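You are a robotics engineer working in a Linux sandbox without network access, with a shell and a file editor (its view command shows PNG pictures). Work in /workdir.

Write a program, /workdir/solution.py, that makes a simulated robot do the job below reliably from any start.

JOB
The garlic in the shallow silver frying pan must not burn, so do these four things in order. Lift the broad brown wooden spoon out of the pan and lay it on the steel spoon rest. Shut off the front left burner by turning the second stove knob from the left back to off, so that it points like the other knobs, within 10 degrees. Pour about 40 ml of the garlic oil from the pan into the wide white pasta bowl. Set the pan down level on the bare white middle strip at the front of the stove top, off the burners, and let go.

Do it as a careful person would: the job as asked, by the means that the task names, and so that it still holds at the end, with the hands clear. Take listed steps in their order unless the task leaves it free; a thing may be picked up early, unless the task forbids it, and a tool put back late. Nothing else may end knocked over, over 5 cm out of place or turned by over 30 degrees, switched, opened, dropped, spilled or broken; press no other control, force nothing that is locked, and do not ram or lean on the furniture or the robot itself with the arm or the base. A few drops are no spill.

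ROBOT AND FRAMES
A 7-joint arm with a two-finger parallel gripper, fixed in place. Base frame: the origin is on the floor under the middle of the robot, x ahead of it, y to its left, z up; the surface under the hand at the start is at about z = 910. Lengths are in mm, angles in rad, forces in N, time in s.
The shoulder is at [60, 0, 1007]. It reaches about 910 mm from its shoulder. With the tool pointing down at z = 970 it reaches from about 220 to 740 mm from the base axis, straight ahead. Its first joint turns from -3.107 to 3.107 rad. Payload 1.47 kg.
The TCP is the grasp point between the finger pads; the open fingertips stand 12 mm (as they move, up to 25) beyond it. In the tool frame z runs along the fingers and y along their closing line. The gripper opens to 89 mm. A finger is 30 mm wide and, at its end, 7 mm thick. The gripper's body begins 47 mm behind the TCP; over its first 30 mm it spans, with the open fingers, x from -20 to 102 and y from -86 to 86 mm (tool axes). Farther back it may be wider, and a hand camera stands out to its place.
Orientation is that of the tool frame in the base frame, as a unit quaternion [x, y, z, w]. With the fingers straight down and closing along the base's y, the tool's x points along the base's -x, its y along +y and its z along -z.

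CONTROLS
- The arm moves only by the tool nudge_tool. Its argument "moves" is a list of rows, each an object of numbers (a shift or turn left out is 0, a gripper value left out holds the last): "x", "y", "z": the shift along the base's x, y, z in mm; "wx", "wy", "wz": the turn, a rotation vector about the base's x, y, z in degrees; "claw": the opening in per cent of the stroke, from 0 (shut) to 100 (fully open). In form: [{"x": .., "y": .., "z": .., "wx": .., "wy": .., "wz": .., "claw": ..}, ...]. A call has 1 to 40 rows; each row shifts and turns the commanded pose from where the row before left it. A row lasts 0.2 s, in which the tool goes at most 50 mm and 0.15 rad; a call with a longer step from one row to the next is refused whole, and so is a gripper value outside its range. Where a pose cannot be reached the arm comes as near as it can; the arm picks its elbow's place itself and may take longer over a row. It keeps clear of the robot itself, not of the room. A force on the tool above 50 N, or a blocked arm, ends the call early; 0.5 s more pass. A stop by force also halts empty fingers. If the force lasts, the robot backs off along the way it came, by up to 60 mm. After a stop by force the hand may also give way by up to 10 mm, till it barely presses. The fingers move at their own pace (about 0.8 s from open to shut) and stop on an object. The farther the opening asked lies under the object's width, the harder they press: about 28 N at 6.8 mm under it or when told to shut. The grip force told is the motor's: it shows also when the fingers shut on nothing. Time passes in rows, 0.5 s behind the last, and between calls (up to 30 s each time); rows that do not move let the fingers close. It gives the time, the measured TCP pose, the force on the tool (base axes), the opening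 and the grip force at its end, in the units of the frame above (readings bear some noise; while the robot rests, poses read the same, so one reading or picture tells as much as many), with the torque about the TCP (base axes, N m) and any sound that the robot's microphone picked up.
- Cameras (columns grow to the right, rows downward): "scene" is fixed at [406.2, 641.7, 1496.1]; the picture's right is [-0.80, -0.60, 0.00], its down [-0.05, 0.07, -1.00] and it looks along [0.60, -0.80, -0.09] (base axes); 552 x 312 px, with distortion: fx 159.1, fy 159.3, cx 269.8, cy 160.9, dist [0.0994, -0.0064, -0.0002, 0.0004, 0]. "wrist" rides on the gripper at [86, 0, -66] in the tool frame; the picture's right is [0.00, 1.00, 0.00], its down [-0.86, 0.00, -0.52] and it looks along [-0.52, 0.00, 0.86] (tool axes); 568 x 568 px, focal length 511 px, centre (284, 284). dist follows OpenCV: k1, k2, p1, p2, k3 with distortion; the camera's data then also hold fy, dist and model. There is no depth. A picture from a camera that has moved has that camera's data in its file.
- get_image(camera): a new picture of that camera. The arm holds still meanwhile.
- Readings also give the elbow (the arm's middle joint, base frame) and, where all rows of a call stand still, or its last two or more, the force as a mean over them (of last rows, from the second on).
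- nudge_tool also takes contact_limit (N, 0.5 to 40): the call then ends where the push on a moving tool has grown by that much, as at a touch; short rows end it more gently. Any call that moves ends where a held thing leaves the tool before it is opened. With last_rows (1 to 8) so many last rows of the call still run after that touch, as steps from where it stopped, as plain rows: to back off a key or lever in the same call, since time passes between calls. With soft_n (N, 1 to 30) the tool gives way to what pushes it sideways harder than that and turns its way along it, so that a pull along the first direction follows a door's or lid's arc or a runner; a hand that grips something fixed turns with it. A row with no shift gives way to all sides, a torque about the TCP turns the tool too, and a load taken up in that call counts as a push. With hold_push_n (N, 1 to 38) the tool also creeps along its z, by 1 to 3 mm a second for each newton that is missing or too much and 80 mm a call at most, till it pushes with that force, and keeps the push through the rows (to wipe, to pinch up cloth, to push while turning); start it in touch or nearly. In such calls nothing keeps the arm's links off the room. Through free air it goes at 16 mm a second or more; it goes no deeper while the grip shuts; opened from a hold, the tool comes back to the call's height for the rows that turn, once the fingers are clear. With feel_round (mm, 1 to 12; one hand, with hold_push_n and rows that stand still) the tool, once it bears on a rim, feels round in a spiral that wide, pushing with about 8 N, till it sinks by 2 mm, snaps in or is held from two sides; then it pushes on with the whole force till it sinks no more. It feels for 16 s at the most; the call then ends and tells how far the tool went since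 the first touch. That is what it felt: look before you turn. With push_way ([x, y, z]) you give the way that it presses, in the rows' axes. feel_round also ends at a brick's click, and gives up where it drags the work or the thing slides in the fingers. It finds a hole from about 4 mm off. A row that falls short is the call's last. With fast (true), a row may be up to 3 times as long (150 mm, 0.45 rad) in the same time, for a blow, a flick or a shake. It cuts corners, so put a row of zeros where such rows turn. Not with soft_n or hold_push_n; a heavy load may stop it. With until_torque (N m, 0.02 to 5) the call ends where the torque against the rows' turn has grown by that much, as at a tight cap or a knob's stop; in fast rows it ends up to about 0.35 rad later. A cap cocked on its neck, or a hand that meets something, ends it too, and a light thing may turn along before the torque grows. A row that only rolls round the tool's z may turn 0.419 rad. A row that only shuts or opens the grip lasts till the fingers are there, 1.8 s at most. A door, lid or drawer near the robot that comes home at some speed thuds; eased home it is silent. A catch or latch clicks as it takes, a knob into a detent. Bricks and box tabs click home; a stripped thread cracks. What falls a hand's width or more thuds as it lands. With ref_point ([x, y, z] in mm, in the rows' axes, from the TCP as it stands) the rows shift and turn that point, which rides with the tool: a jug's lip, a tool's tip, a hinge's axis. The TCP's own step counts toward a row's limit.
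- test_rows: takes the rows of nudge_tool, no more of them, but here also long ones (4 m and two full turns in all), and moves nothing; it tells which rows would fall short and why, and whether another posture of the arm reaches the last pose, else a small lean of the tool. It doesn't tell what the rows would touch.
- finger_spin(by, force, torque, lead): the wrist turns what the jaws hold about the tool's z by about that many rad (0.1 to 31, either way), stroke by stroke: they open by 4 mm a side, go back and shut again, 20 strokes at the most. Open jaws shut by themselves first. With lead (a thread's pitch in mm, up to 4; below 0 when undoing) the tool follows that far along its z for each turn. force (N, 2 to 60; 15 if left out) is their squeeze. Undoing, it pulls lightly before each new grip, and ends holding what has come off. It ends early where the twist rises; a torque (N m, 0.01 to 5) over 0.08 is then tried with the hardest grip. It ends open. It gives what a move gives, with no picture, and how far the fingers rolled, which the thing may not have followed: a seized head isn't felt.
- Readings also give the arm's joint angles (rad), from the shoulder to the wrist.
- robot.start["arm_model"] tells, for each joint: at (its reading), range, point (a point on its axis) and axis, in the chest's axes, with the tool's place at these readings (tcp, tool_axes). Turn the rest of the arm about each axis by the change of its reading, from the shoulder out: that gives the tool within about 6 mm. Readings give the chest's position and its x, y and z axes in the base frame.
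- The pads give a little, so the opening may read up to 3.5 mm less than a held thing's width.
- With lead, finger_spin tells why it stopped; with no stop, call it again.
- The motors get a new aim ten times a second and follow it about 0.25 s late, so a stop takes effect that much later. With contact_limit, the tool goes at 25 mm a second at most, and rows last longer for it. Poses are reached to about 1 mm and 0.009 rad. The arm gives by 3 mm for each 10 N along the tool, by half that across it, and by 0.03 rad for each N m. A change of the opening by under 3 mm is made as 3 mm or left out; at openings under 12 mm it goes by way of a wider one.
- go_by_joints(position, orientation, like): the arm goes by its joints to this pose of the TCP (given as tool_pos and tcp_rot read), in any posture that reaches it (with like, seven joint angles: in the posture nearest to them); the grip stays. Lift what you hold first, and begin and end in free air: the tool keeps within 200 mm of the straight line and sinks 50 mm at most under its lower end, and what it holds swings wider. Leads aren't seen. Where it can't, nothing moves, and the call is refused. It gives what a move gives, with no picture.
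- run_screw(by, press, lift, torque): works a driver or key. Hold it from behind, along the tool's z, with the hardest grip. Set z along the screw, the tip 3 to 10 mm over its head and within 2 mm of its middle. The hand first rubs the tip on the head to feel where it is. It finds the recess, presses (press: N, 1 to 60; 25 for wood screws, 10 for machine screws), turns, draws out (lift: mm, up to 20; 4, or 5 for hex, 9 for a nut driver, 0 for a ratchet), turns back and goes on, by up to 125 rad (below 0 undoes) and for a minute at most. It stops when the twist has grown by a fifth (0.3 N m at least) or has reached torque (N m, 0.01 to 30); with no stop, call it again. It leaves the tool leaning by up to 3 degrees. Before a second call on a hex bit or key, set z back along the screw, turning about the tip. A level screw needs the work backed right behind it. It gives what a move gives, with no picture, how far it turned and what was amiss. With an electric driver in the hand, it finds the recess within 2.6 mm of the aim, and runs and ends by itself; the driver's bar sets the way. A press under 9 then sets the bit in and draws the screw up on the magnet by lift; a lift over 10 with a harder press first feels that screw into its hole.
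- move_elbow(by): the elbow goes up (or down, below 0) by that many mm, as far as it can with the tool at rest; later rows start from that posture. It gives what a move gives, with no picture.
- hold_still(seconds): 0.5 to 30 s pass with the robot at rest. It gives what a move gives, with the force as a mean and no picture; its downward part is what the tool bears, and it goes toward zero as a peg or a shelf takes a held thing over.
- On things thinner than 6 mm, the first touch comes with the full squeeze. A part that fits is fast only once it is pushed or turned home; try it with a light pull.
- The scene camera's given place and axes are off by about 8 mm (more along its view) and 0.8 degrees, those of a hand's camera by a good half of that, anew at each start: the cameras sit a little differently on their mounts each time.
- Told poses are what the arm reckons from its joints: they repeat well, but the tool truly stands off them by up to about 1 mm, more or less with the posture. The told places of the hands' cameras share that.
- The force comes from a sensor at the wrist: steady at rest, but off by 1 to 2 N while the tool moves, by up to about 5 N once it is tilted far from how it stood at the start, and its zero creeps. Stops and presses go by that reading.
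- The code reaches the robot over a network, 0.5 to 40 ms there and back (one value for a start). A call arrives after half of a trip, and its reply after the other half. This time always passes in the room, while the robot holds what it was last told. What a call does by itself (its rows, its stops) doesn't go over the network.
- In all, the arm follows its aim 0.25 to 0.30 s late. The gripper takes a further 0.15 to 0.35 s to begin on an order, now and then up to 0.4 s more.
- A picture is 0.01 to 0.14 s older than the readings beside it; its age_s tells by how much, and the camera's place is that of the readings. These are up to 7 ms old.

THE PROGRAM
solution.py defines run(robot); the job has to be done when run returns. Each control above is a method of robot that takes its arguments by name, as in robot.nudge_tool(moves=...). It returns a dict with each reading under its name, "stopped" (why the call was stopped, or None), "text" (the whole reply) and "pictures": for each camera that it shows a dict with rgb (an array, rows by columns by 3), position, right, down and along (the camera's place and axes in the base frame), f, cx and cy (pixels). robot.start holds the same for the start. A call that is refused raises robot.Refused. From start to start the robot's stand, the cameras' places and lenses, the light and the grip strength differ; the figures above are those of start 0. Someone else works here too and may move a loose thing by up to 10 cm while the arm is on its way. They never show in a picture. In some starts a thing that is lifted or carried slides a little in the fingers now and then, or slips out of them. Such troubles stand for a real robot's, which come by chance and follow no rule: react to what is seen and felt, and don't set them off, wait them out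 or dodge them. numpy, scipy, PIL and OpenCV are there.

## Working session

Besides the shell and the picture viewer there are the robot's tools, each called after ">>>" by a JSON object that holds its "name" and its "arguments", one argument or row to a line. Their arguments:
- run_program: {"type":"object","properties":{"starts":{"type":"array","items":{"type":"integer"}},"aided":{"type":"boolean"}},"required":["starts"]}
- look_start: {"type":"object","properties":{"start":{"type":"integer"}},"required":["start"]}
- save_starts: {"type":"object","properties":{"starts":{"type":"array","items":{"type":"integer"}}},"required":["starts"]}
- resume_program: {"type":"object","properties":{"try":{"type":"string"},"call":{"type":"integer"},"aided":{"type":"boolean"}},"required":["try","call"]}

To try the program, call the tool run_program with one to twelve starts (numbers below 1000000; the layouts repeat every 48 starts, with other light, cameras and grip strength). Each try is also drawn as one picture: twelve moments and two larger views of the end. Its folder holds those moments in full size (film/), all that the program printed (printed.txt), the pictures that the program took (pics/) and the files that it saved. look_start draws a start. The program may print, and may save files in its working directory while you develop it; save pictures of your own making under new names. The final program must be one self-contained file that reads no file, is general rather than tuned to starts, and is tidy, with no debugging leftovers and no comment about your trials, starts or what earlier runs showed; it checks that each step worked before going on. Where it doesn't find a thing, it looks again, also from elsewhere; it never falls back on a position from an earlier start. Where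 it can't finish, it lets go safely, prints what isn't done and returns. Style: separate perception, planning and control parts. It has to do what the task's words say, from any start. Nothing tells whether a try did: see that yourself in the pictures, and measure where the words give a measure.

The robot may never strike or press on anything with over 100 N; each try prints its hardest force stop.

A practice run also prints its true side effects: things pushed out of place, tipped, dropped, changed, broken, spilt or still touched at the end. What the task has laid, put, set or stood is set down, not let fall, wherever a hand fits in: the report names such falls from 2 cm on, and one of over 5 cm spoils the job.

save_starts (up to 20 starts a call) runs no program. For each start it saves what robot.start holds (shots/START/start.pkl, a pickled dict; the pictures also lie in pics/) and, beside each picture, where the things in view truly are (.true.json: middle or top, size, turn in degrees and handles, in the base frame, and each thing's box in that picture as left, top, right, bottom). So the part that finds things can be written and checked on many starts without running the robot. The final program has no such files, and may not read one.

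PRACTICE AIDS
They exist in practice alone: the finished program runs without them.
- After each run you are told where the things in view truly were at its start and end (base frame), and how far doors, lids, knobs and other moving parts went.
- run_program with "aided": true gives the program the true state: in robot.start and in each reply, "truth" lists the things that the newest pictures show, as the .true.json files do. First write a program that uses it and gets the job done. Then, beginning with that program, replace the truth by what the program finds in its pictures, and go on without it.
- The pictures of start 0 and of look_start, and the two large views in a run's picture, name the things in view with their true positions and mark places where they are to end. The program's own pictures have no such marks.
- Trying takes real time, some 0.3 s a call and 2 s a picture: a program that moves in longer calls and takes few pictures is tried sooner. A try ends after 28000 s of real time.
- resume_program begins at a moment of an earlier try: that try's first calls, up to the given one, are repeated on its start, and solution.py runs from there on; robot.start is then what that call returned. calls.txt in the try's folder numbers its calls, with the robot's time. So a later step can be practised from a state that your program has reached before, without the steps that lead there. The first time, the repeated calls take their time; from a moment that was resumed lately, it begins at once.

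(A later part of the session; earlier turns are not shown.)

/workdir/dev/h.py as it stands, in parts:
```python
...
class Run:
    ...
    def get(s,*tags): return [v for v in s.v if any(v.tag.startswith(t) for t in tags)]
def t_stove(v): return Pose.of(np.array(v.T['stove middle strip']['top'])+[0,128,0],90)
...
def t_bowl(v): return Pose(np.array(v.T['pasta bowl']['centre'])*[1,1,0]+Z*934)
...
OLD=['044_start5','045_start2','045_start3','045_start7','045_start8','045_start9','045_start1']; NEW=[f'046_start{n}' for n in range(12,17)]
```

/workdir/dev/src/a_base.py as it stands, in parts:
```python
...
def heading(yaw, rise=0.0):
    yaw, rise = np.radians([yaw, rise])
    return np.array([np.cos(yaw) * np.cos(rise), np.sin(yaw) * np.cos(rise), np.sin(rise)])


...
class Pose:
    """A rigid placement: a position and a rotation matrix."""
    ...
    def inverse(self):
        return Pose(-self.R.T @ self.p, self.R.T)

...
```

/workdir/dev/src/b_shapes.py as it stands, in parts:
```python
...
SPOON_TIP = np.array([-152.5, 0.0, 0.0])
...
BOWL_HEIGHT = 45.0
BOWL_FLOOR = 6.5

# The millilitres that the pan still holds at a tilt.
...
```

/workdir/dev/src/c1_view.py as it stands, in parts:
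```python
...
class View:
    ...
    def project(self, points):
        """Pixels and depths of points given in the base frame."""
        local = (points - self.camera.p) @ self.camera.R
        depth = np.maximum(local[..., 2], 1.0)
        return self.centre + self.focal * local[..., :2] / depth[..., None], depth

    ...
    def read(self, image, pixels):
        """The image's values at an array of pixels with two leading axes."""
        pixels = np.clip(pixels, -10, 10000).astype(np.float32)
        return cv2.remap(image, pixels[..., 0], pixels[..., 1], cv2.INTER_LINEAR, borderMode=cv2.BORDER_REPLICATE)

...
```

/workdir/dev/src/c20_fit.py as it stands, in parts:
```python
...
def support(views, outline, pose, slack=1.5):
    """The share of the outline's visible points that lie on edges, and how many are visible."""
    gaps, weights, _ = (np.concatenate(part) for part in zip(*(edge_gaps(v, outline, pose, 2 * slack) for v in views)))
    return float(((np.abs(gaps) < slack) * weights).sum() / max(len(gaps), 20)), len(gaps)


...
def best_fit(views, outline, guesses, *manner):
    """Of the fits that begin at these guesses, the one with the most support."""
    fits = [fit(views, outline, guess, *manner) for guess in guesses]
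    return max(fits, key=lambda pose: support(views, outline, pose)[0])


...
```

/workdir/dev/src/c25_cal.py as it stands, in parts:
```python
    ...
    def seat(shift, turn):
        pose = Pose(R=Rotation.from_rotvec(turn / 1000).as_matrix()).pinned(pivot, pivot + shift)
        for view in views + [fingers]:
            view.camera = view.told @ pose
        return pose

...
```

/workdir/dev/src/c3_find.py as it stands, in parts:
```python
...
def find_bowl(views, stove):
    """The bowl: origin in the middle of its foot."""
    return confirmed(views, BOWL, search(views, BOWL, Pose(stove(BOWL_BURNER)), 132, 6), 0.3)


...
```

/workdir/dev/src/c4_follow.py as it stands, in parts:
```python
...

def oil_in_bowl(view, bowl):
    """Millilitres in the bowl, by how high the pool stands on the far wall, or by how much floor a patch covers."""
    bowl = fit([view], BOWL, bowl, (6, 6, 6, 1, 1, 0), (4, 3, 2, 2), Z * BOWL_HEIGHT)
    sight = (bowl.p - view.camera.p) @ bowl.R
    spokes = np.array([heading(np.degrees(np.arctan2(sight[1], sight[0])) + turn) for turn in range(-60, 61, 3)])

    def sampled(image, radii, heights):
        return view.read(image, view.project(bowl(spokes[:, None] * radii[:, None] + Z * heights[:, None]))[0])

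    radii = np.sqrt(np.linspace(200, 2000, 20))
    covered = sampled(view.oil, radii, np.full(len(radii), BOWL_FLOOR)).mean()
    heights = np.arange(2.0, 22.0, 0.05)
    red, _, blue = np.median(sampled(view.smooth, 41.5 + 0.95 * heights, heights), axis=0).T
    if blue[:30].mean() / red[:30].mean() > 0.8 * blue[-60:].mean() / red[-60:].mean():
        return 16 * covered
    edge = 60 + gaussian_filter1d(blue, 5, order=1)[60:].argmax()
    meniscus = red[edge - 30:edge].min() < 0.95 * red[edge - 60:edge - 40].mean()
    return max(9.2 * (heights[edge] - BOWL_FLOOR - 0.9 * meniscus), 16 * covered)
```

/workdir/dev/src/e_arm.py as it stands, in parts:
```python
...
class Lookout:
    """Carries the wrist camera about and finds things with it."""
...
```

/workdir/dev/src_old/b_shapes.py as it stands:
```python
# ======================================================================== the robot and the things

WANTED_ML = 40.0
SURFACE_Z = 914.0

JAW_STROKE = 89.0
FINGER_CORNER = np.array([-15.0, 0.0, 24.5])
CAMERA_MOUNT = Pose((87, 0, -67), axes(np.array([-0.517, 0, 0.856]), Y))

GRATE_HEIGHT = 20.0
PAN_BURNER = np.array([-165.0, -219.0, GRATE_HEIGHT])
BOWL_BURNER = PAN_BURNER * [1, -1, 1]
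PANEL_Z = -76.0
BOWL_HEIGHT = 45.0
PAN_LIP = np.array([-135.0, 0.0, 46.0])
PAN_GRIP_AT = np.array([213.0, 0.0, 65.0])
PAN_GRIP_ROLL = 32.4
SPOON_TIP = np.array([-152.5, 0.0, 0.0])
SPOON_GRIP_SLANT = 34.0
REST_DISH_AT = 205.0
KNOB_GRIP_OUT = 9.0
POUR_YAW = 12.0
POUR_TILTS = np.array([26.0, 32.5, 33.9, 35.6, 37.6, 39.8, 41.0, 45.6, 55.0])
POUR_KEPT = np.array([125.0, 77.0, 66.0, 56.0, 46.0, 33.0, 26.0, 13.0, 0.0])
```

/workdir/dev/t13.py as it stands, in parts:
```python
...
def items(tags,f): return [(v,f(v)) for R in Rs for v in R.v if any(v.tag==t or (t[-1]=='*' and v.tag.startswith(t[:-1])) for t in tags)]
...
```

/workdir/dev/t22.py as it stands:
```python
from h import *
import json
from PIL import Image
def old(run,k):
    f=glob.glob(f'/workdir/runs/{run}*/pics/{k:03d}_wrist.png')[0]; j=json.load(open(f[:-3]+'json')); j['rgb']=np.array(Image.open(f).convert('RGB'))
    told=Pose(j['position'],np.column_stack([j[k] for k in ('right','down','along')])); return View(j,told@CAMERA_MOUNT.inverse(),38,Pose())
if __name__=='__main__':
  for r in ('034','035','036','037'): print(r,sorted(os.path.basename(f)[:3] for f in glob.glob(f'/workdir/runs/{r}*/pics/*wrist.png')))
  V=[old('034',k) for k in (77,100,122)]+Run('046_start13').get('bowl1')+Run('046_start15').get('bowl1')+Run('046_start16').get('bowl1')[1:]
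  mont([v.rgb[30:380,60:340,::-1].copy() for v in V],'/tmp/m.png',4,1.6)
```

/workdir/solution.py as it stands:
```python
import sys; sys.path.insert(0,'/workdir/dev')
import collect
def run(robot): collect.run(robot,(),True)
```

```bash
cd /workdir/dev; cat > t36.py <<'E'
from t22 import *
np.set_printoptions(precision=2)
b0=Pose.of((281,-307,914),90); B0=Pose((62,-469,934))
L=[(old(r,k),b0,B0,ml) for (r,k),ml in zip((('034',100),('034',122),('035',123),('035',146),('036',124),('036',146),('037',146)),(21,31,31,44,31,51,64))]
for n in NEW+OLD[:6]:
    for v in Run(n).get('bowl1'): L.append((v,t_stove(v),t_bowl(v),n[-7:]))
for v,st,B,ml in L[:15]+L[-6:]:
    b=find_bowl([v],st); f1=fit([v],BOWL,b,(6,6,6,1,1,0),(4,3,2,2),Z*45); f2=best_fit([v],BOWL,[b,B],(6,6,6,1,1,0),(10,6,4,3,2,2),Z*45)
    bowl=f2; sight=(bowl.p-v.camera.p)@bowl.R; sp=np.array([heading(np.degrees(np.arctan2(sight[1],sight[0]))+t) for t in range(-60,61,3)]); H=np.arange(2,22,.05)
    r,g,bl=np.median(v.read(v.smooth,v.project(bowl(sp[:,None]*(41.5+.95*H)[:,None]+Z*H[:,None]))[0]),axis=0).T
    e=60+gaussian_filter1d(bl,5,order=1)[60:].argmax()
    print(ml,f1(Z*45)-B(Z*45),'%.2f'%support([v],BOWL,f1,1)[0],f2(Z*45)-B(Z*45),'%.2f lean %.1f'%(support([v],BOWL,f2,1)[0],f2.lean),'h %.2f'%H[e],r[e-60:e+21:10].round().astype(int),bl[e-60:e+21:10].round().astype(int),'%.1f'%oil_in_bowl(v,f2))
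E
python3 t36.py
```

```text
21 [-0.02  0.59  0.62] 0.80 [0.57 0.79 0.82] 0.81 lean 0.8 h 9.85 [206 199 188 172 161 169 197 228 242] [ 85  84  82  82  86 105 140 177 194] 23.5
31 [-0.4   0.45  0.49] 0.75 [-0.43  0.44  0.48] 0.75 lean 0.7 h 11.00 [191 182 172 164 160 166 193 222 236] [ 61  62  67  75  84 103 138 173 190] 34.5
31 [-2.08  0.09  0.4 ] 0.69 [0.61 0.78 1.17] 0.76 lean 0.8 h 11.10 [210 199 189 179 175 180 209 237 252] [ 67  69  74  83  94 113 152 190 209] 34.5
44 [1.88 3.37 0.58] 0.51 [0.51 1.03 0.83] 0.75 lean 0.8 h 12.55 [180 174 170 166 164 172 199 229 243] [ 48  55  66  77  88 108 143 179 197] 48.3
31 [-0.34  0.56  0.52] 0.75 [-0.36  0.56  0.51] 0.75 lean 0.8 h 9.50 [207 204 201 198 192 189 200 221 232] [  1   1   3   8  19  45  94 142 168] 22.1
51 [1.79 1.66 0.52] 0.58 [0.36 0.73 0.64] 0.71 lean 0.8 h 11.80 [173 169 164 160 158 166 187 209 219] [  4   4   5   8  21  49  94 139 162] 41.4
64 [-1.97  0.32  0.18] 0.68 [-0.36  0.72  0.68] 0.71 lean 0.7 h 13.10 [161 155 152 152 155 167 190 213 222] [  5   4   6  11  24  54 100 147 165] 60.3
start12 [ 4.86  3.65 -0.02] 0.59 [-0.22 -0.08 -0.58] 0.84 lean 1.0 h 9.40 [182 176 168 158 152 160 183 207 223] [ 68  68  67  67  71  86 111 136 151] 18.9
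start12 [-0.45  0.03 -0.74] 0.83 [-0.46  0.03 -0.74] 0.84 lean 0.9 h 11.40 [179 171 163 158 159 172 197 225 243] [ 45  47  53  62  75  94 122 149 167] 37.3
start13 [-3.38 -1.35  1.32] 0.83 [-3.37 -1.34  1.32] 0.83 lean 0.7 h 9.15 [226 219 210 194 177 178 205 236 251] [109 107 105 100  96 108 146 183 203] 17.5
start13 [-3.32 -1.56  1.03] 0.83 [-2.18 -1.13  1.38] 0.84 lean 0.8 h 12.10 [205 196 190 182 176 183 210 239 252] [ 63  69  77  86  95 116 156 194 212] 43.2
start14 [-2.87 -1.07  1.47] 0.81 [-1.6  -0.62  1.89] 0.83 lean 0.6 h 9.50 [224 218 208 193 181 185 210 238 251] [ 92  92  91  90  92 110 147 183 203] 19.8
start14 [-2.17 -0.61  1.65] 0.81 [-1.16 -0.28  1.98] 0.82 lean 0.6 h 11.95 [206 195 187 181 180 187 211 238 251] [ 50  54  63  76  91 113 149 187 207] 42.3
start15 [-2.34  0.88  1.82] 0.82 [-1.59  1.12  2.07] 0.82 lean 0.6 h 6.60 [200 199 198 194 186 183 187 198 203] [ 34  35  36  40  48  67 102 137 160] 16.0
start15 [-2.74  0.65  1.8 ] 0.82 [-2.73  0.65  1.81] 0.81 lean 0.6 h 11.75 [160 151 144 138 135 144 170 198 212] [ 55  57  63  71  79  97 129 158 175] 40.5
_start7 [-0.6  -0.72 -0.06] 0.79 [-0.04 -0.5   0.13] 0.81 lean 0.6 h 6.30 [248 247 246 243 239 238 241 246 251] [ 23  25  29  37  53  76 104 134 157] 15.7
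_start7 [-0.63 -0.64 -0.17] 0.77 [-0.6  -0.66 -0.16] 0.78 lean 0.6 h 11.45 [215 205 195 189 189 199 219 240 251] [ 52  55  62  71  84 105 135 164 183] 38.2
_start8 [-2.86 -0.19  0.39] 0.86 [-2.85 -0.19  0.39] 0.86 lean 0.6 h 9.65 [159 154 145 134 127 136 159 186 202] [ 65  64  64  63  66  81 108 136 150] 21.2
_start8 [-2.52 -0.12  0.55] 0.91 [-2.51 -0.12  0.55] 0.90 lean 0.5 h 11.95 [161 153 146 142 144 157 184 213 230] [ 43  48  55  65  77  96 127 156 173] 41.9
_start9 [-2.29 -0.58 -0.24] 0.81 [-1.71 -0.41 -0.06] 0.81 lean 0.7 h 6.50 [231 230 228 224 221 219 221 229 235] [ 19  19  21  28  41  67 104 139 166] 16.0
_start9 [-2.34 -0.55 -0.17] 0.81 [-1.85 -0.41 -0.02] 0.83 lean 0.7 h 11.30 [184 175 167 162 161 170 191 215 231] [ 50  53  59  68  80 100 129 158 177] 36.3
```

```bash
cd /workdir/dev; python3 - <<'E'
s=open('src/c4_follow.py').read()
s=s.replace('''def oil_in_bowl(view, bowl):''','''def oil_in_bowl(view, guesses):''')
s=s.replace("bowl = fit([view], BOWL, bowl, (6, 6, 6, 1, 1, 0), (4, 3, 2, 2), Z * BOWL_HEIGHT)","bowl = best_fit([view], BOWL, guesses, (6, 6, 6, 1, 1, 0), (10, 6, 4, 3, 2, 2), Z * BOWL_HEIGHT)")
a=s.index("    meniscus = ")
s=s[:a]+'''    pale_meniscus = blue[edge - 20] > 0.3 * blue[-60:].mean()
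    return max(POOL_ML_PER_MM * (heights[edge] - BOWL_FLOOR - MENISCUS * pale_meniscus), FLOOR_ML * covered)


'''
s=s.replace("return 16 * covered","return FLOOR_ML * covered")
open('src/c4_follow.py','w').write(s)
s=open('src/b_shapes.py').read()
s=s.replace("BOWL_FLOOR = 6.5\n","BOWL_FLOOR = 6.2\n\n# Oil in the bowl: what covers its floor, what raises the pool by a millimetre, how far its edge climbs the wall.\nFLOOR_ML = 16.0\nPOOL_ML_PER_MM = 9.2\nMENISCUS = 1.3\n")
open('src/b_shapes.py','w').write(s)
s=open('src/f_job.py').read()
s=s.replace("oil_in_bowl(view, bowl)","oil_in_bowl(view, (bowl, self.bowl))")
open('src/f_job.py','w').write(s)
E
cat > build.py <<'E'
import glob,sys
s=''.join(open(f).read().rstrip('\n')+'\n\n\n' for f in sorted(glob.glob('/workdir/dev/src/*.py'))).rstrip('\n')+'\n'
for t in sys.argv[1:]: s+='\n\n'+open(f'/workdir/dev/tail_{t}.py').read()
open('/workdir/solution.py','w').write(s); compile(s,'s','exec'); print(len(s.splitlines()),'lines')
E
cat > tail_log.py <<'E'
import pickle,sys
_rec=[]; _log=[]; _last={}
def _L(*a): _log.append('%.1f '%_last.get('t',0)+' '.join(str(x) for x in a))
_note=Arm.note
def note(s,r):
    _last.update(r); st=_note(s,r); _last.setdefault('Q',[]).append(r['joint angles'])
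    if st: _L('STOP',st[:70],np.round(s.force,1))
    if r.get('sound') or 'hear' in r.get('text','') or 'sound' in r.get('text',''): _L('SOUND',[l for l in r['text'].splitlines() if 'sound' in l or 'hear' in l])
    return st
Arm.note=note
_see=Lookout.see
def see(s):
    v=_see(s); f=sys._getframe(1); tag=f.f_code.co_name+'<'+f.f_back.f_code.co_name
    _rec.append(dict(tag=tag,pic=v.picture,tool=(v.tool.p,v.tool.R),w=v.jaw_width,t=s.arm.time,seat=(s.seat.p,s.seat.R),truth=_last.get('truth',[]))); return v
Lookout.see=see
_conf=confirmed
def confirmed(views,outline,pose,least):
    r=_conf(views,outline,pose,least); sh,n=support(views,outline,pose); name=[k for k,v in globals().items() if v is outline][0]
    _L('#%d'%(len(_rec)-1),sys._getframe(1).f_code.co_name,name,'%.2f/%.2f'%(sh,least),n,'OK' if r else 'NO',np.round(pose.p,1),'%.1f %.1f %.1f'%(pose.yaw,pose.pitch,pose.lean),'w',_last['gripper_width'],'fz',_last['ft_force'][2]); return r
def _wrap(n):
    f=globals()[n]
    def g(*a,**k):
        r=f(*a,**k); _L(n,np.round(r,1),[x for x in a if isinstance(x,float)]); return r
    globals()[n]=g
for n in ('oil_in_bowl','next_tilt','brightest_bearing'): _wrap(n)
_sih=spoon_in_hand
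def spoon_in_hand(v,e):
    r=_sih(v,e)
    if r is not e: _L('SPOON SLID',np.round(e.inverse()(r(SPOON_TIP))-SPOON_TIP))
    return r
_run=run
def run(robot):
    orig=robot.go_by_joints
    class RB:
        Refused=robot.Refused; start=robot.start
        def __getattr__(s,n): return getattr(robot,n)
        def go_by_joints(s,**k):
            try: return orig(**k)
            except robot.Refused as e: _L('REFUSED',str(e)[:100]); raise
    try: _run(RB())
    finally:
        Q=np.array(_last['Q']); _L('joints',Q.min(0).round(1),Q.max(0).round(1))
        pickle.dump(_rec,open('rec.pkl','wb')); open('log.txt','w').write('\n'.join(_log)+'\n')
E
python3 build.py log
```

```text
1357 lines
```

>>> {"name": "run_program", "arguments": {
  "starts": [100,101]
}}

```text
start 100: the program ran to its end; ended at 206 s after 137 calls; force stops 0; side effects: none; picture: runs/048_start100/film.png
truly, at the start (base frame, mm): wooden spoon middle [419.0, -502.0, 985.0], turned 147.0 degrees; spoon rest middle [302.0, -761.0, 930.0], turned -91.0 degrees; front left burner knob middle [535.0, -353.0, 838.0], turned to 90.0 degrees (shut 0.0, open 165.0); frying pan middle [458.0, -479.0, 978.0], turned 152.0 degrees; pasta bowl middle [112.0, -519.0, 956.0], turned 180.0 degrees; stove middle strip top [331.0, -485.0, 914.0], turned 180.0 degrees
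truly, at the end (base frame, mm): wooden spoon middle [289.0, -753.0, 944.0], turned 94.0 degrees; spoon rest middle [302.0, -761.0, 930.0], turned -91.0 degrees; front left burner knob middle [535.0, -353.0, 838.0], turned to -0.0 degrees (shut 0.0, open 165.0); frying pan middle [281.0, -376.0, 958.0], turned 122.0 degrees; pasta bowl middle [112.0, -519.0, 956.0], turned 180.0 degrees; stove middle strip top [331.0, -485.0, 914.0], turned 180.0 degrees; burner grate middle [550.0, -523.0, 922.0], turned 180.0 degrees; oven knob middle [333.0, -353.0, 838.0], turned to 0.0 degrees (shut 0.0, open 265.0); burner grate middle [112.0, -523.0, 922.0], turned 180.0 degrees
truly, parts that move: front left burner knob turns from 0 (shut) to 165 (open) degrees: 90 at the start, -0 to 91.6 on the way, -0 at the end; oven knob turns from 0 (shut) to 265 (open) degrees: 0 at the start, 0 to 0 on the way, 0 at the end; back left burner knob turns from 0 (shut) to 165 (open) degrees: 0 at the start, 0 to 0 on the way, 0 at the end; front right burner knob turns from 0 (shut) to 165 (open) degrees: 0 at the start, 0 to 0 on the way, 0 at the end; back right burner knob turns from 0 (shut) to 165 (open) degrees: 0 at the start, 0 to 0 on the way, 0 at the end; oven door turns from 0 (shut) to 88 (open) degrees: -0 at the start, -0 to -0 on the way, -0 at the end
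Done: the spoon lies on its rest
Done: the knob points 1 degrees from off
Done: the bowl holds about 37 ml
Done: the pan stands on the strip

start 101: the program ran to its end; ended at 224 s after 162 calls; force stops 0; side effects: none; picture: runs/048_start101/film.png
truly, at the start (base frame, mm): wooden spoon middle [369.0, -452.0, 985.0], turned 147.0 degrees; spoon rest middle [252.0, -711.0, 930.0], turned -91.0 degrees; front left burner knob middle [485.0, -303.0, 838.0], turned to 90.0 degrees (shut 0.0, open 165.0); frying pan middle [408.0, -429.0, 978.0], turned 152.0 degrees; pasta bowl middle [62.0, -469.0, 956.0], turned 180.0 degrees; stove middle strip top [281.0, -435.0, 914.0], turned 180.0 degrees
truly, at the end (base frame, mm): wooden spoon middle [231.0, -699.0, 944.0], turned 100.0 degrees; spoon rest middle [244.0, -719.0, 930.0], turned -85.0 degrees; front left burner knob middle [485.0, -303.0, 838.0], turned to 90.0 degrees (shut 0.0, open 165.0); frying pan middle [268.0, -478.0, 956.0], turned 156.0 degrees; pasta bowl middle [50.0, -478.0, 956.0], turned -172.0 degrees; stove middle strip top [281.0, -435.0, 914.0], turned 180.0 degrees; burner grate middle [62.0, -473.0, 922.0], turned -180.0 degrees; oven knob middle [283.0, -303.0, 838.0], turned to 0.0 degrees (shut 0.0, open 265.0); front right burner knob middle [81.0, -303.0, 838.0], turned to 0.0 degrees (shut 0.0, open 165.0); back right burner knob middle [-19.0, -303.0, 838.0], turned to 0.0 degrees (shut 0.0, open 165.0); burner grate middle [500.0, -473.0, 922.0], turned 180.0 degrees; stock pot lid middle [13.0, -715.0, 1094.0], turned -86.0 degrees
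truly, parts that move: front left burner knob turns from 0 (shut) to 165 (open) degrees: 90 at the start, 90 to 90 on the way, 90 at the end; oven knob turns from 0 (shut) to 265 (open) degrees: 0 at the start, 0 to 0 on the way, 0 at the end; front right burner knob turns from 0 (shut) to 165 (open) degrees: 0 at the start, 0 to 0 on the way, 0 at the end; back left burner knob turns from 0 (shut) to 165 (open) degrees: 0 at the start, 0 to 0 on the way, 0 at the end; back right burner knob turns from 0 (shut) to 165 (open) degrees: 0 at the start, 0 to 0 on the way, 0 at the end; oven door turns from 0 (shut) to 88 (open) degrees: -0 at the start, -0 to -0 on the way, -0 at the end
Done: the spoon lies on its rest
Trouble: the knob does not show
Trouble: the knob does not show
Trouble: the knob does not show
Trouble: the pan has been moved
Trouble: the pan has been moved
Trouble: the fingers do not pass the pan's handle
Trouble: the fingers do not pass the pan's handle
Trouble: the fingers do not pass the pan's handle
Trouble: the pan has been moved
Trouble: the fingers do not pass the pan's handle
Not done: shutting off the burner
Not done: pouring the oil
Not done: setting the pan on the strip
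```

```bash
cd /workdir; cat runs/048_start101/log.txt | cut -c1-170; echo; cat runs/048_start100/log.txt | cut -c1-170
```

```text
0.0 brightest_bearing -88.0 []
5.6 #1 find_stove STOVE 0.33/0.20 151 OK [ 287.8 -221.3  914. ] 89.0 0.0 0.0 w 89.0 fz -0.1
18.1 #6 refine_stove STOVE 0.33/0.30 790 OK [ 283.3 -269.1  914. ] 90.1 0.0 0.0 w 89.0 fz -0.1
18.1 #6 find_spoon SPOON 0.69/0.30 720 OK [ 372.9 -444.9  983.1] 147.4 17.7 17.8 w 89.0 fz -0.1
18.1 #6 find_rest REST 0.50/0.35 239 OK [ 258.  -583.1  914. ] 88.6 0.0 0.0 w 89.0 fz -0.1
18.1 #6 find_pan PAN 0.79/0.30 764 OK [ 499.  -472.9  933.6] 152.2 0.0 0.0 w 89.0 fz -0.1
24.1 #7 spoon_still_at SPOON 0.79/0.40 158 OK [ 372.3 -446.8  983.4] 147.7 17.8 17.9 w 32.0 fz -0.2
40.8 #10 rest_still_at REST 0.05/0.28 56 NO [ 257.5 -582.8  914. ] 88.2 0.0 0.0 w 21.8 fz -0.5
44.9 SPOON SLID [ -5.  -2. -50.]
48.5 #13 find_rest REST 0.78/0.35 114 OK [ 252.8 -584.5  914. ] 89.5 0.0 0.0 w 21.8 fz -0.7
58.8 STOP stopped in row 4: the force on the tool changed by as much as was aske [ 0.1 -0.5  0.7]
64.9 #16 spoon_near SPOON 0.68/0.40 164 OK [ 243.6 -673.6  950.3] 95.4 2.6 7.4 w 89.0 fz -0.1
70.8 #18 find_knob KNOB 0.44/0.40 64 OK [ 485.7 -272.4  846. ] 0.1 13.4 90.0 w 89.0 fz -0.1
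72.9 #19 find_knob KNOB 0.28/0.40 128 NO [ 485.2 -276.4  844.9] 0.1 12.1 90.0 w 26.2 fz -0.1
81.6 #21 find_knob KNOB 0.37/0.40 64 NO [ 485.6 -272.3  846.4] 0.1 12.3 90.0 w 89.0 fz -0.2
88.9 #23 find_knob KNOB 0.37/0.40 64 NO [ 485.8 -272.3  845.9] 0.1 11.7 90.0 w 89.0 fz -0.4
96.5 #26 find_bowl BOWL 0.62/0.30 118 OK [  58.1 -462.7  934. ] 0.0 0.0 0.0 w 89.0 fz -0.3
96.5 #26 find_pan PAN 0.57/0.30 452 OK [ 493.7 -485.7  916.5] -109.3 0.0 0.0 w 89.0 fz -0.3
100.2 STOP the arm was blocked (hand on something outside); the commanded pose is [ 1.8  0.  -0.2]
101.6 #27 pan_still_at PAN_FROM_THE_SIDE 0.15/0.40 191 NO [ 494.4 -485.4  916.5] -109.4 0.0 0.0 w 52.8 fz -0.2
114.9 #30 find_bowl BOWL 0.64/0.30 121 OK [  53.6 -463.   934. ] 0.0 0.0 0.0 w 89.0 fz -0.1
114.9 #30 find_pan PAN 0.55/0.30 509 OK [ 366.5 -515.9  913.3] 152.2 0.0 0.0 w 89.0 fz -0.1
118.7 #31 pan_still_at PAN_FROM_THE_SIDE 0.35/0.40 217 NO [ 366.8 -514.9  913.3] 152.5 0.0 0.0 w 52.8 fz -0.2
129.7 #34 find_bowl BOWL 0.63/0.30 119 OK [  53.6 -463.4  934. ] 0.0 0.0 0.0 w 89.0 fz 0.0
129.7 #34 find_pan PAN 0.57/0.30 500 OK [ 366.7 -516.7  913.5] 152.1 0.0 0.0 w 89.0 fz 0.0
133.5 #35 pan_still_at PAN_FROM_THE_SIDE 0.40/0.40 216 OK [ 367.3 -515.7  913.7] 152.4 0.0 0.0 w 52.8 fz -0.2
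135.8 #36 pan_still_at PAN_FROM_THE_SIDE 0.40/0.40 422 OK [ 367.  -516.8  913.3] 152.2 0.0 0.0 w 52.8 fz -0.1
138.9 STOP stopped in row 13: the force on the tool changed by as much as was ask [ 0.2 -0.8 -0.1]
150.2 #39 find_bowl BOWL 0.67/0.30 122 OK [  52.1 -466.8  934. ] 0.0 0.0 0.0 w 89.0 fz -0.2
150.2 #39 find_pan PAN 0.54/0.30 494 OK [ 366.6 -516.1  913.4] 152.9 0.0 0.0 w 89.0 fz -0.2
154.1 #40 pan_still_at PAN_FROM_THE_SIDE 0.47/0.40 217 OK [ 366.8 -514.9  912.9] 153.2 0.0 0.0 w 52.8 fz 0.0
156.4 #41 pan_still_at PAN_FROM_THE_SIDE 0.43/0.40 422 OK [ 367.4 -513.7  914. ] 153.4 0.0 0.0 w 52.8 fz -0.2
159.6 STOP stopped in row 13: the force on the tool changed by as much as was ask [ 0.1 -0.5 -0.1]
170.8 #44 find_bowl BOWL 0.67/0.30 126 OK [  51.1 -468.7  934. ] 0.0 0.0 0.0 w 89.0 fz -0.3
170.8 #44 find_pan PAN 0.52/0.30 497 OK [ 366.7 -515.7  913.9] 153.4 0.0 0.0 w 89.0 fz -0.3
174.7 #45 pan_still_at PAN_FROM_THE_SIDE 0.46/0.40 217 OK [ 367.4 -515.1  913.3] 153.5 0.0 0.0 w 52.8 fz -0.3
177.0 #46 pan_still_at PAN_FROM_THE_SIDE 0.45/0.40 426 OK [ 367.3 -514.9  913.8] 153.5 0.0 0.0 w 52.8 fz -0.4
180.2 STOP stopped in row 13: the force on the tool changed by as much as was ask [ 0.2 -1.  -0.1]
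191.4 #49 find_bowl BOWL 0.66/0.30 123 OK [  50.2 -471.5  934. ] 0.0 0.0 0.0 w 89.0 fz 0.0
191.4 #49 find_pan PAN 0.54/0.30 505 OK [ 366.7 -516.2  913.5] 153.8 0.0 0.0 w 89.0 fz 0.0
195.3 #50 pan_still_at PAN_FROM_THE_SIDE 0.45/0.40 218 OK [ 366.7 -513.9  912.9] 154.2 0.0 0.0 w 52.8 fz -0.2
197.5 #51 pan_still_at PAN_FROM_THE_SIDE 0.38/0.40 423 NO [ 367.  -514.   913.6] 154.3 0.0 0.0 w 52.8 fz -0.2
208.7 #54 find_bowl BOWL 0.65/0.30 123 OK [  50.1 -471.5  934. ] 0.0 0.0 0.0 w 89.0 fz -0.2
208.7 #54 find_pan PAN 0.53/0.30 495 OK [ 366.3 -516.2  913.6] 153.8 0.0 0.0 w 89.0 fz -0.2
212.6 #55 pan_still_at PAN_FROM_THE_SIDE 0.47/0.40 217 OK [ 367.  -515.8  912.8] 153.9 0.0 0.0 w 52.8 fz -0.5
214.9 #56 pan_still_at PAN_FROM_THE_SIDE 0.40/0.40 423 OK [ 366.6 -516.7  912.9] 153.7 0.0 0.0 w 52.8 fz -0.3
218.0 STOP stopped in row 13: the force on the tool changed by as much as was ask [-0.4  1.1  3.1]
223.8 joints [-1.8 -1.1 -1.1  1.  -2.4  0.1 -1. ] [0.1 0.8 0.9 3.1 1.6 2.1 3.1]

0.0 brightest_bearing -80.0 []
5.1 #1 find_stove STOVE 0.53/0.20 312 OK [ 335.6 -353.   914. ] 90.5 0.0 0.0 w 88.8 fz -0.1
15.7 #6 refine_stove STOVE 0.63/0.30 910 OK [ 331.5 -356.3  914. ] 90.0 0.0 0.0 w 88.8 fz 0.1
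15.7 #6 find_spoon SPOON 0.75/0.30 598 OK [ 422.  -497.9  985.1] 147.0 17.5 17.7 w 88.8 fz 0.1
15.7 #6 find_rest REST 0.64/0.35 318 OK [ 303.7 -638.3  914. ] 89.3 0.0 0.0 w 88.8 fz 0.1
15.7 #6 find_pan PAN 0.87/0.30 671 OK [ 547.6 -527.2  934. ] 151.8 0.0 0.0 w 88.8 fz 0.1
21.8 #7 spoon_still_at SPOON 0.78/0.40 164 OK [ 422.5 -497.7  985.9] 147.2 17.4 17.6 w 32.1 fz -0.1
38.1 #10 rest_still_at REST 0.51/0.28 57 OK [ 304.  -638.6  914.1] 89.4 0.0 0.0 w 21.6 fz -0.7
41.5 STOP stopped in row 5: the force on the tool changed by as much as was aske [ 0.2 -0.5  0.7]
47.5 #11 spoon_near SPOON 0.80/0.40 164 OK [ 293.9 -752.6  946.2] 94.4 2.6 4.1 w 88.8 fz -0.3
51.5 #13 find_knob KNOB 0.73/0.40 64 OK [ 536.2 -357.   838.9] -0.0 1.7 90.0 w 88.8 fz 0.0
53.5 #14 find_knob KNOB 0.71/0.40 128 OK [ 535.9 -357.9  839.1] -0.0 -1.6 90.0 w 27.3 fz -0.2
63.3 STOP stopped in row 19: the torque grew by the amount asked; the commanded  [-0.9  0.5 -0.2]
66.8 #15 find_knob KNOB 0.66/0.40 64 OK [ 535.4 -359.7  837.4] -0.0 88.7 90.0 w 32.4 fz -0.2
76.2 #18 find_bowl BOWL 0.88/0.30 136 OK [ 111.6 -520.3  934. ] 0.0 0.0 0.0 w 88.3 fz -0.2
76.2 #18 find_pan PAN 0.84/0.30 552 OK [ 547.6 -527.5  934.5] 151.7 0.0 0.0 w 88.3 fz -0.2
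79.6 #19 pan_still_at PAN_FROM_THE_SIDE 0.62/0.40 218 OK [ 547.8 -527.8  935.5] 151.8 0.0 0.0 w 52.4 fz -0.1
81.8 #20 pan_still_at PAN_FROM_THE_SIDE 0.64/0.40 433 OK [ 547.8 -527.6  935.2] 151.1 0.0 0.0 w 52.4 fz -0.1
91.3 #21 pan_in_hand PAN_FROM_THE_SIDE 0.82/0.45 187 OK [ 547.3 -532.5  962.2] 150.6 -3.0 3.0 w 35.9 fz -10.3
93.7 #22 pan_in_hand PAN_FROM_THE_SIDE 0.80/0.45 187 OK [ 548.3 -516.2 1001.7] 151.0 -0.3 0.3 w 35.9 fz -9.9
98.4 #23 pan_in_hand PAN_FROM_THE_SIDE 0.78/0.45 186 OK [ 398.3 -508.   986.8] 125.6 -0.3 0.3 w 35.9 fz -10.1
98.4 #23 find_bowl BOWL 0.75/0.30 118 OK [ 106.5 -521.8  934. ] 0.0 0.0 0.0 w 35.9 fz -10.1
98.4 oil_in_bowl 0.0 []
98.4 next_tilt 36.8 []
105.8 #24 pan_in_hand PAN_FROM_THE_SIDE 0.83/0.45 187 OK [  79.3 -381.5 1026.8] 101.4 26.1 26.2 w 35.9 fz -10.2
108.2 #25 pan_in_hand PAN_FROM_THE_SIDE 0.76/0.45 187 OK [  81.9 -384.6 1035.1] 101.7 32.9 32.9 w 35.9 fz -10.1
115.4 #26 pan_in_hand PAN_FROM_THE_SIDE 0.74/0.45 187 OK [  83.4 -391.6 1046. ] 101.5 35.8 35.8 w 35.1 fz -9.8
117.4 #27 pan_in_hand PAN_FROM_THE_SIDE 0.81/0.45 188 OK [  83.9 -380.5 1028.1] 102.7 26.1 26.1 w 34.8 fz -10.0
123.0 #28 pan_in_hand PAN_FROM_THE_SIDE 0.80/0.45 188 OK [ 351.9 -481.5 1023. ] 110.1 -0.6 0.8 w 34.8 fz -10.1
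125.9 #29 pan_in_hand PAN_FROM_THE_SIDE 0.68/0.45 189 OK [ 395.5 -512.4  982.6] 124.8 0.3 0.6 w 34.8 fz -9.6
125.9 #29 find_bowl BOWL 0.70/0.30 118 OK [ 106.5 -522.1  934. ] 0.0 0.0 0.0 w 34.8 fz -9.6
125.9 oil_in_bowl 21.2 []
125.9 next_tilt 39.3 [np.float64(35.82107795352879), np.float64(21.159999999999744)]
133.0 #30 pan_in_hand PAN_FROM_THE_SIDE 0.81/0.45 187 OK [  81.5 -382.  1029.3] 101.5 25.9 25.9 w 34.8 fz -9.7
135.9 #31 pan_in_hand PAN_FROM_THE_SIDE 0.74/0.45 187 OK [  82.2 -387.7 1041.8] 101.7 35.0 35.0 w 34.3 fz -9.7
143.0 #32 pan_in_hand PAN_FROM_THE_SIDE 0.74/0.45 190 OK [  84.1 -394.8 1054.6] 101.7 37.6 37.6 w 33.2 fz -9.6
145.2 #33 pan_in_hand PAN_FROM_THE_SIDE 0.79/0.45 190 OK [  84.5 -381.  1027.1] 102.4 26.2 26.2 w 32.7 fz -9.7
150.9 #34 pan_in_hand PAN_FROM_THE_SIDE 0.84/0.45 189 OK [ 351.1 -481.6 1022. ] 110.0 -0.5 0.7 w 32.7 fz -9.7
153.7 #35 pan_in_hand PAN_FROM_THE_SIDE 0.74/0.45 189 OK [ 394.9 -512.3  984.6] 125.0 0.2 0.8 w 32.7 fz -9.5
153.7 #35 find_bowl BOWL 0.67/0.30 118 OK [ 106.3 -522.1  934. ] 0.0 0.0 0.0 w 32.7 fz -9.5
153.7 oil_in_bowl 33.6 []
153.7 next_tilt 38.7 [np.float64(37.601531052056636), np.float64(33.57999999999969)]
160.9 #36 pan_in_hand PAN_FROM_THE_SIDE 0.83/0.45 189 OK [  83.3 -382.5 1029.9] 101.7 25.6 25.6 w 32.7 fz -9.6
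163.5 #37 pan_in_hand PAN_FROM_THE_SIDE 0.73/0.45 190 OK [  82.1 -386.6 1039.6] 101.9 34.5 34.5 w 32.7 fz -9.9
170.7 #38 pan_in_hand PAN_FROM_THE_SIDE 0.73/0.45 191 OK [  83.7 -391.3 1050.5] 101.6 38.2 38.2 w 31.6 fz -9.5
173.0 #39 pan_in_hand PAN_FROM_THE_SIDE 0.79/0.45 190 OK [  82.4 -381.2 1027.4] 101.8 26.2 26.2 w 31.6 fz -9.6
178.7 #40 pan_in_hand PAN_FROM_THE_SIDE 0.72/0.45 188 OK [ 349.6 -479.9 1017.2] 110.3 0.8 1.2 w 31.6 fz -9.6
181.6 #41 pan_in_hand PAN_FROM_THE_SIDE 0.76/0.45 191 OK [ 396.  -512.2  985.4] 124.8 -0.4 0.4 w 31.6 fz -9.8
181.6 #41 find_bowl BOWL 0.69/0.30 118 OK [ 106.7 -521.7  934. ] 0.0 0.0 0.0 w 31.6 fz -9.8
181.6 oil_in_bowl 37.3 []
184.7 #42 pan_in_hand PAN_FROM_THE_SIDE 0.85/0.45 191 OK [ 368.4 -463.8  948.3] 120.7 -3.1 6.1 w 31.6 fz -9.7
187.7 #43 pan_in_hand PAN_FROM_THE_SIDE 0.82/0.45 192 OK [ 339.3 -464.9  923.9] 120.5 -2.1 3.9 w 31.6 fz -9.5
189.6 #44 pan_in_hand PAN_FROM_THE_SIDE 0.88/0.45 191 OK [ 332.2 -463.3  919.8] 121.4 -0.2 0.2 w 31.6 fz -9.6
190.9 STOP stopped in row 3: the force on the tool changed by as much as was aske [ 0.4 -0.5 -8.4]
205.7 #46 pan_near PAN 0.77/0.40 341 OK [ 333.8 -462.8  914. ] 121.3 -0.7 0.9 w 88.8 fz 0.0
205.7 joints [-1.4 -0.7 -1.3  1.4 -2.2  0.1 -1.2] [0.2 0.8 0.8 2.6 1.  2.2 2.7]
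```

View /workdir/runs/048_start101/film.png

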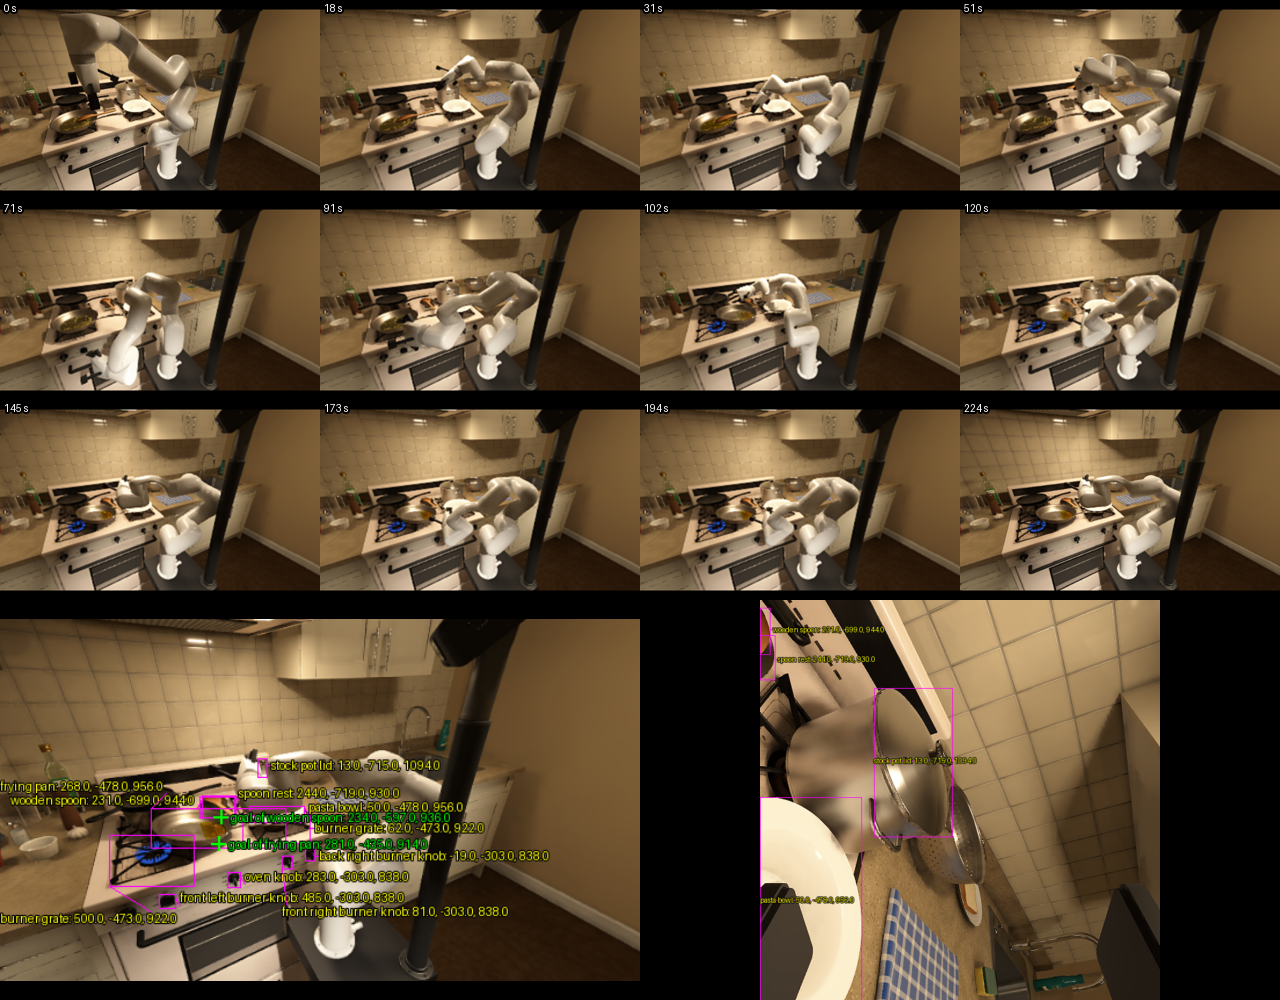

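```bash
cd /workdir; ls; ls dev dev/src; wc -l dev/src/*.py; ls runs | tail -20
```

```text
dev
pics
runs
shots
solution.py
start0
dev:
__pycache__
aided1.py
ba.py
build.py
collect.py
exp2.py
exp3.py
exp4.py
exp5.py
exp_grip.py
geo.py
h.py
kin.py
lib.py
m1.py
m2.py
m3.py
m4.py
mont.py
rec.py
shape.py
src
src_old
t1.py
t10.py
t11.py
t12.py
t13.py
t14.py
t15.py
t16.py
t17.py
t18.py
t19.py
t2.py
t20.py
t21.py
t22.py
t23.py
t24.py
t25.py
t26.py
t27.py
t28.py
t29.py
t3.py
t30.py
t31.py
t32.py
t33.py
t34.py
t35.py
t36.py
t4.py
t5.py
t6.py
t7.py
t8.py
t9.py
tab.py
tail_log.py
x.py

dev/src:
a_base.py
b_shapes.py
c1_view.py
c20_fit.py
c22_outlines.py
c25_cal.py
c3_find.py
c4_follow.py
d_plan.py
e_arm.py
f_job.py
  107 dev/src/a_base.py
   39 dev/src/b_shapes.py
  103 dev/src/c1_view.py
  134 dev/src/c20_fit.py
   47 dev/src/c22_outlines.py
   56 dev/src/c25_cal.py
  142 dev/src/c3_find.py
   69 dev/src/c4_follow.py
  141 dev/src/d_plan.py
  162 dev/src/e_arm.py
  312 dev/src/f_job.py
 1312 total
043_start5
044_start5
045_start1
045_start2
045_start3
045_start7
045_start8
045_start9
046_start12
046_start13
046_start14
046_start15
046_start16
047_start12
047_start13
047_start14
047_start15
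047_start16
048_start100
048_start101
```

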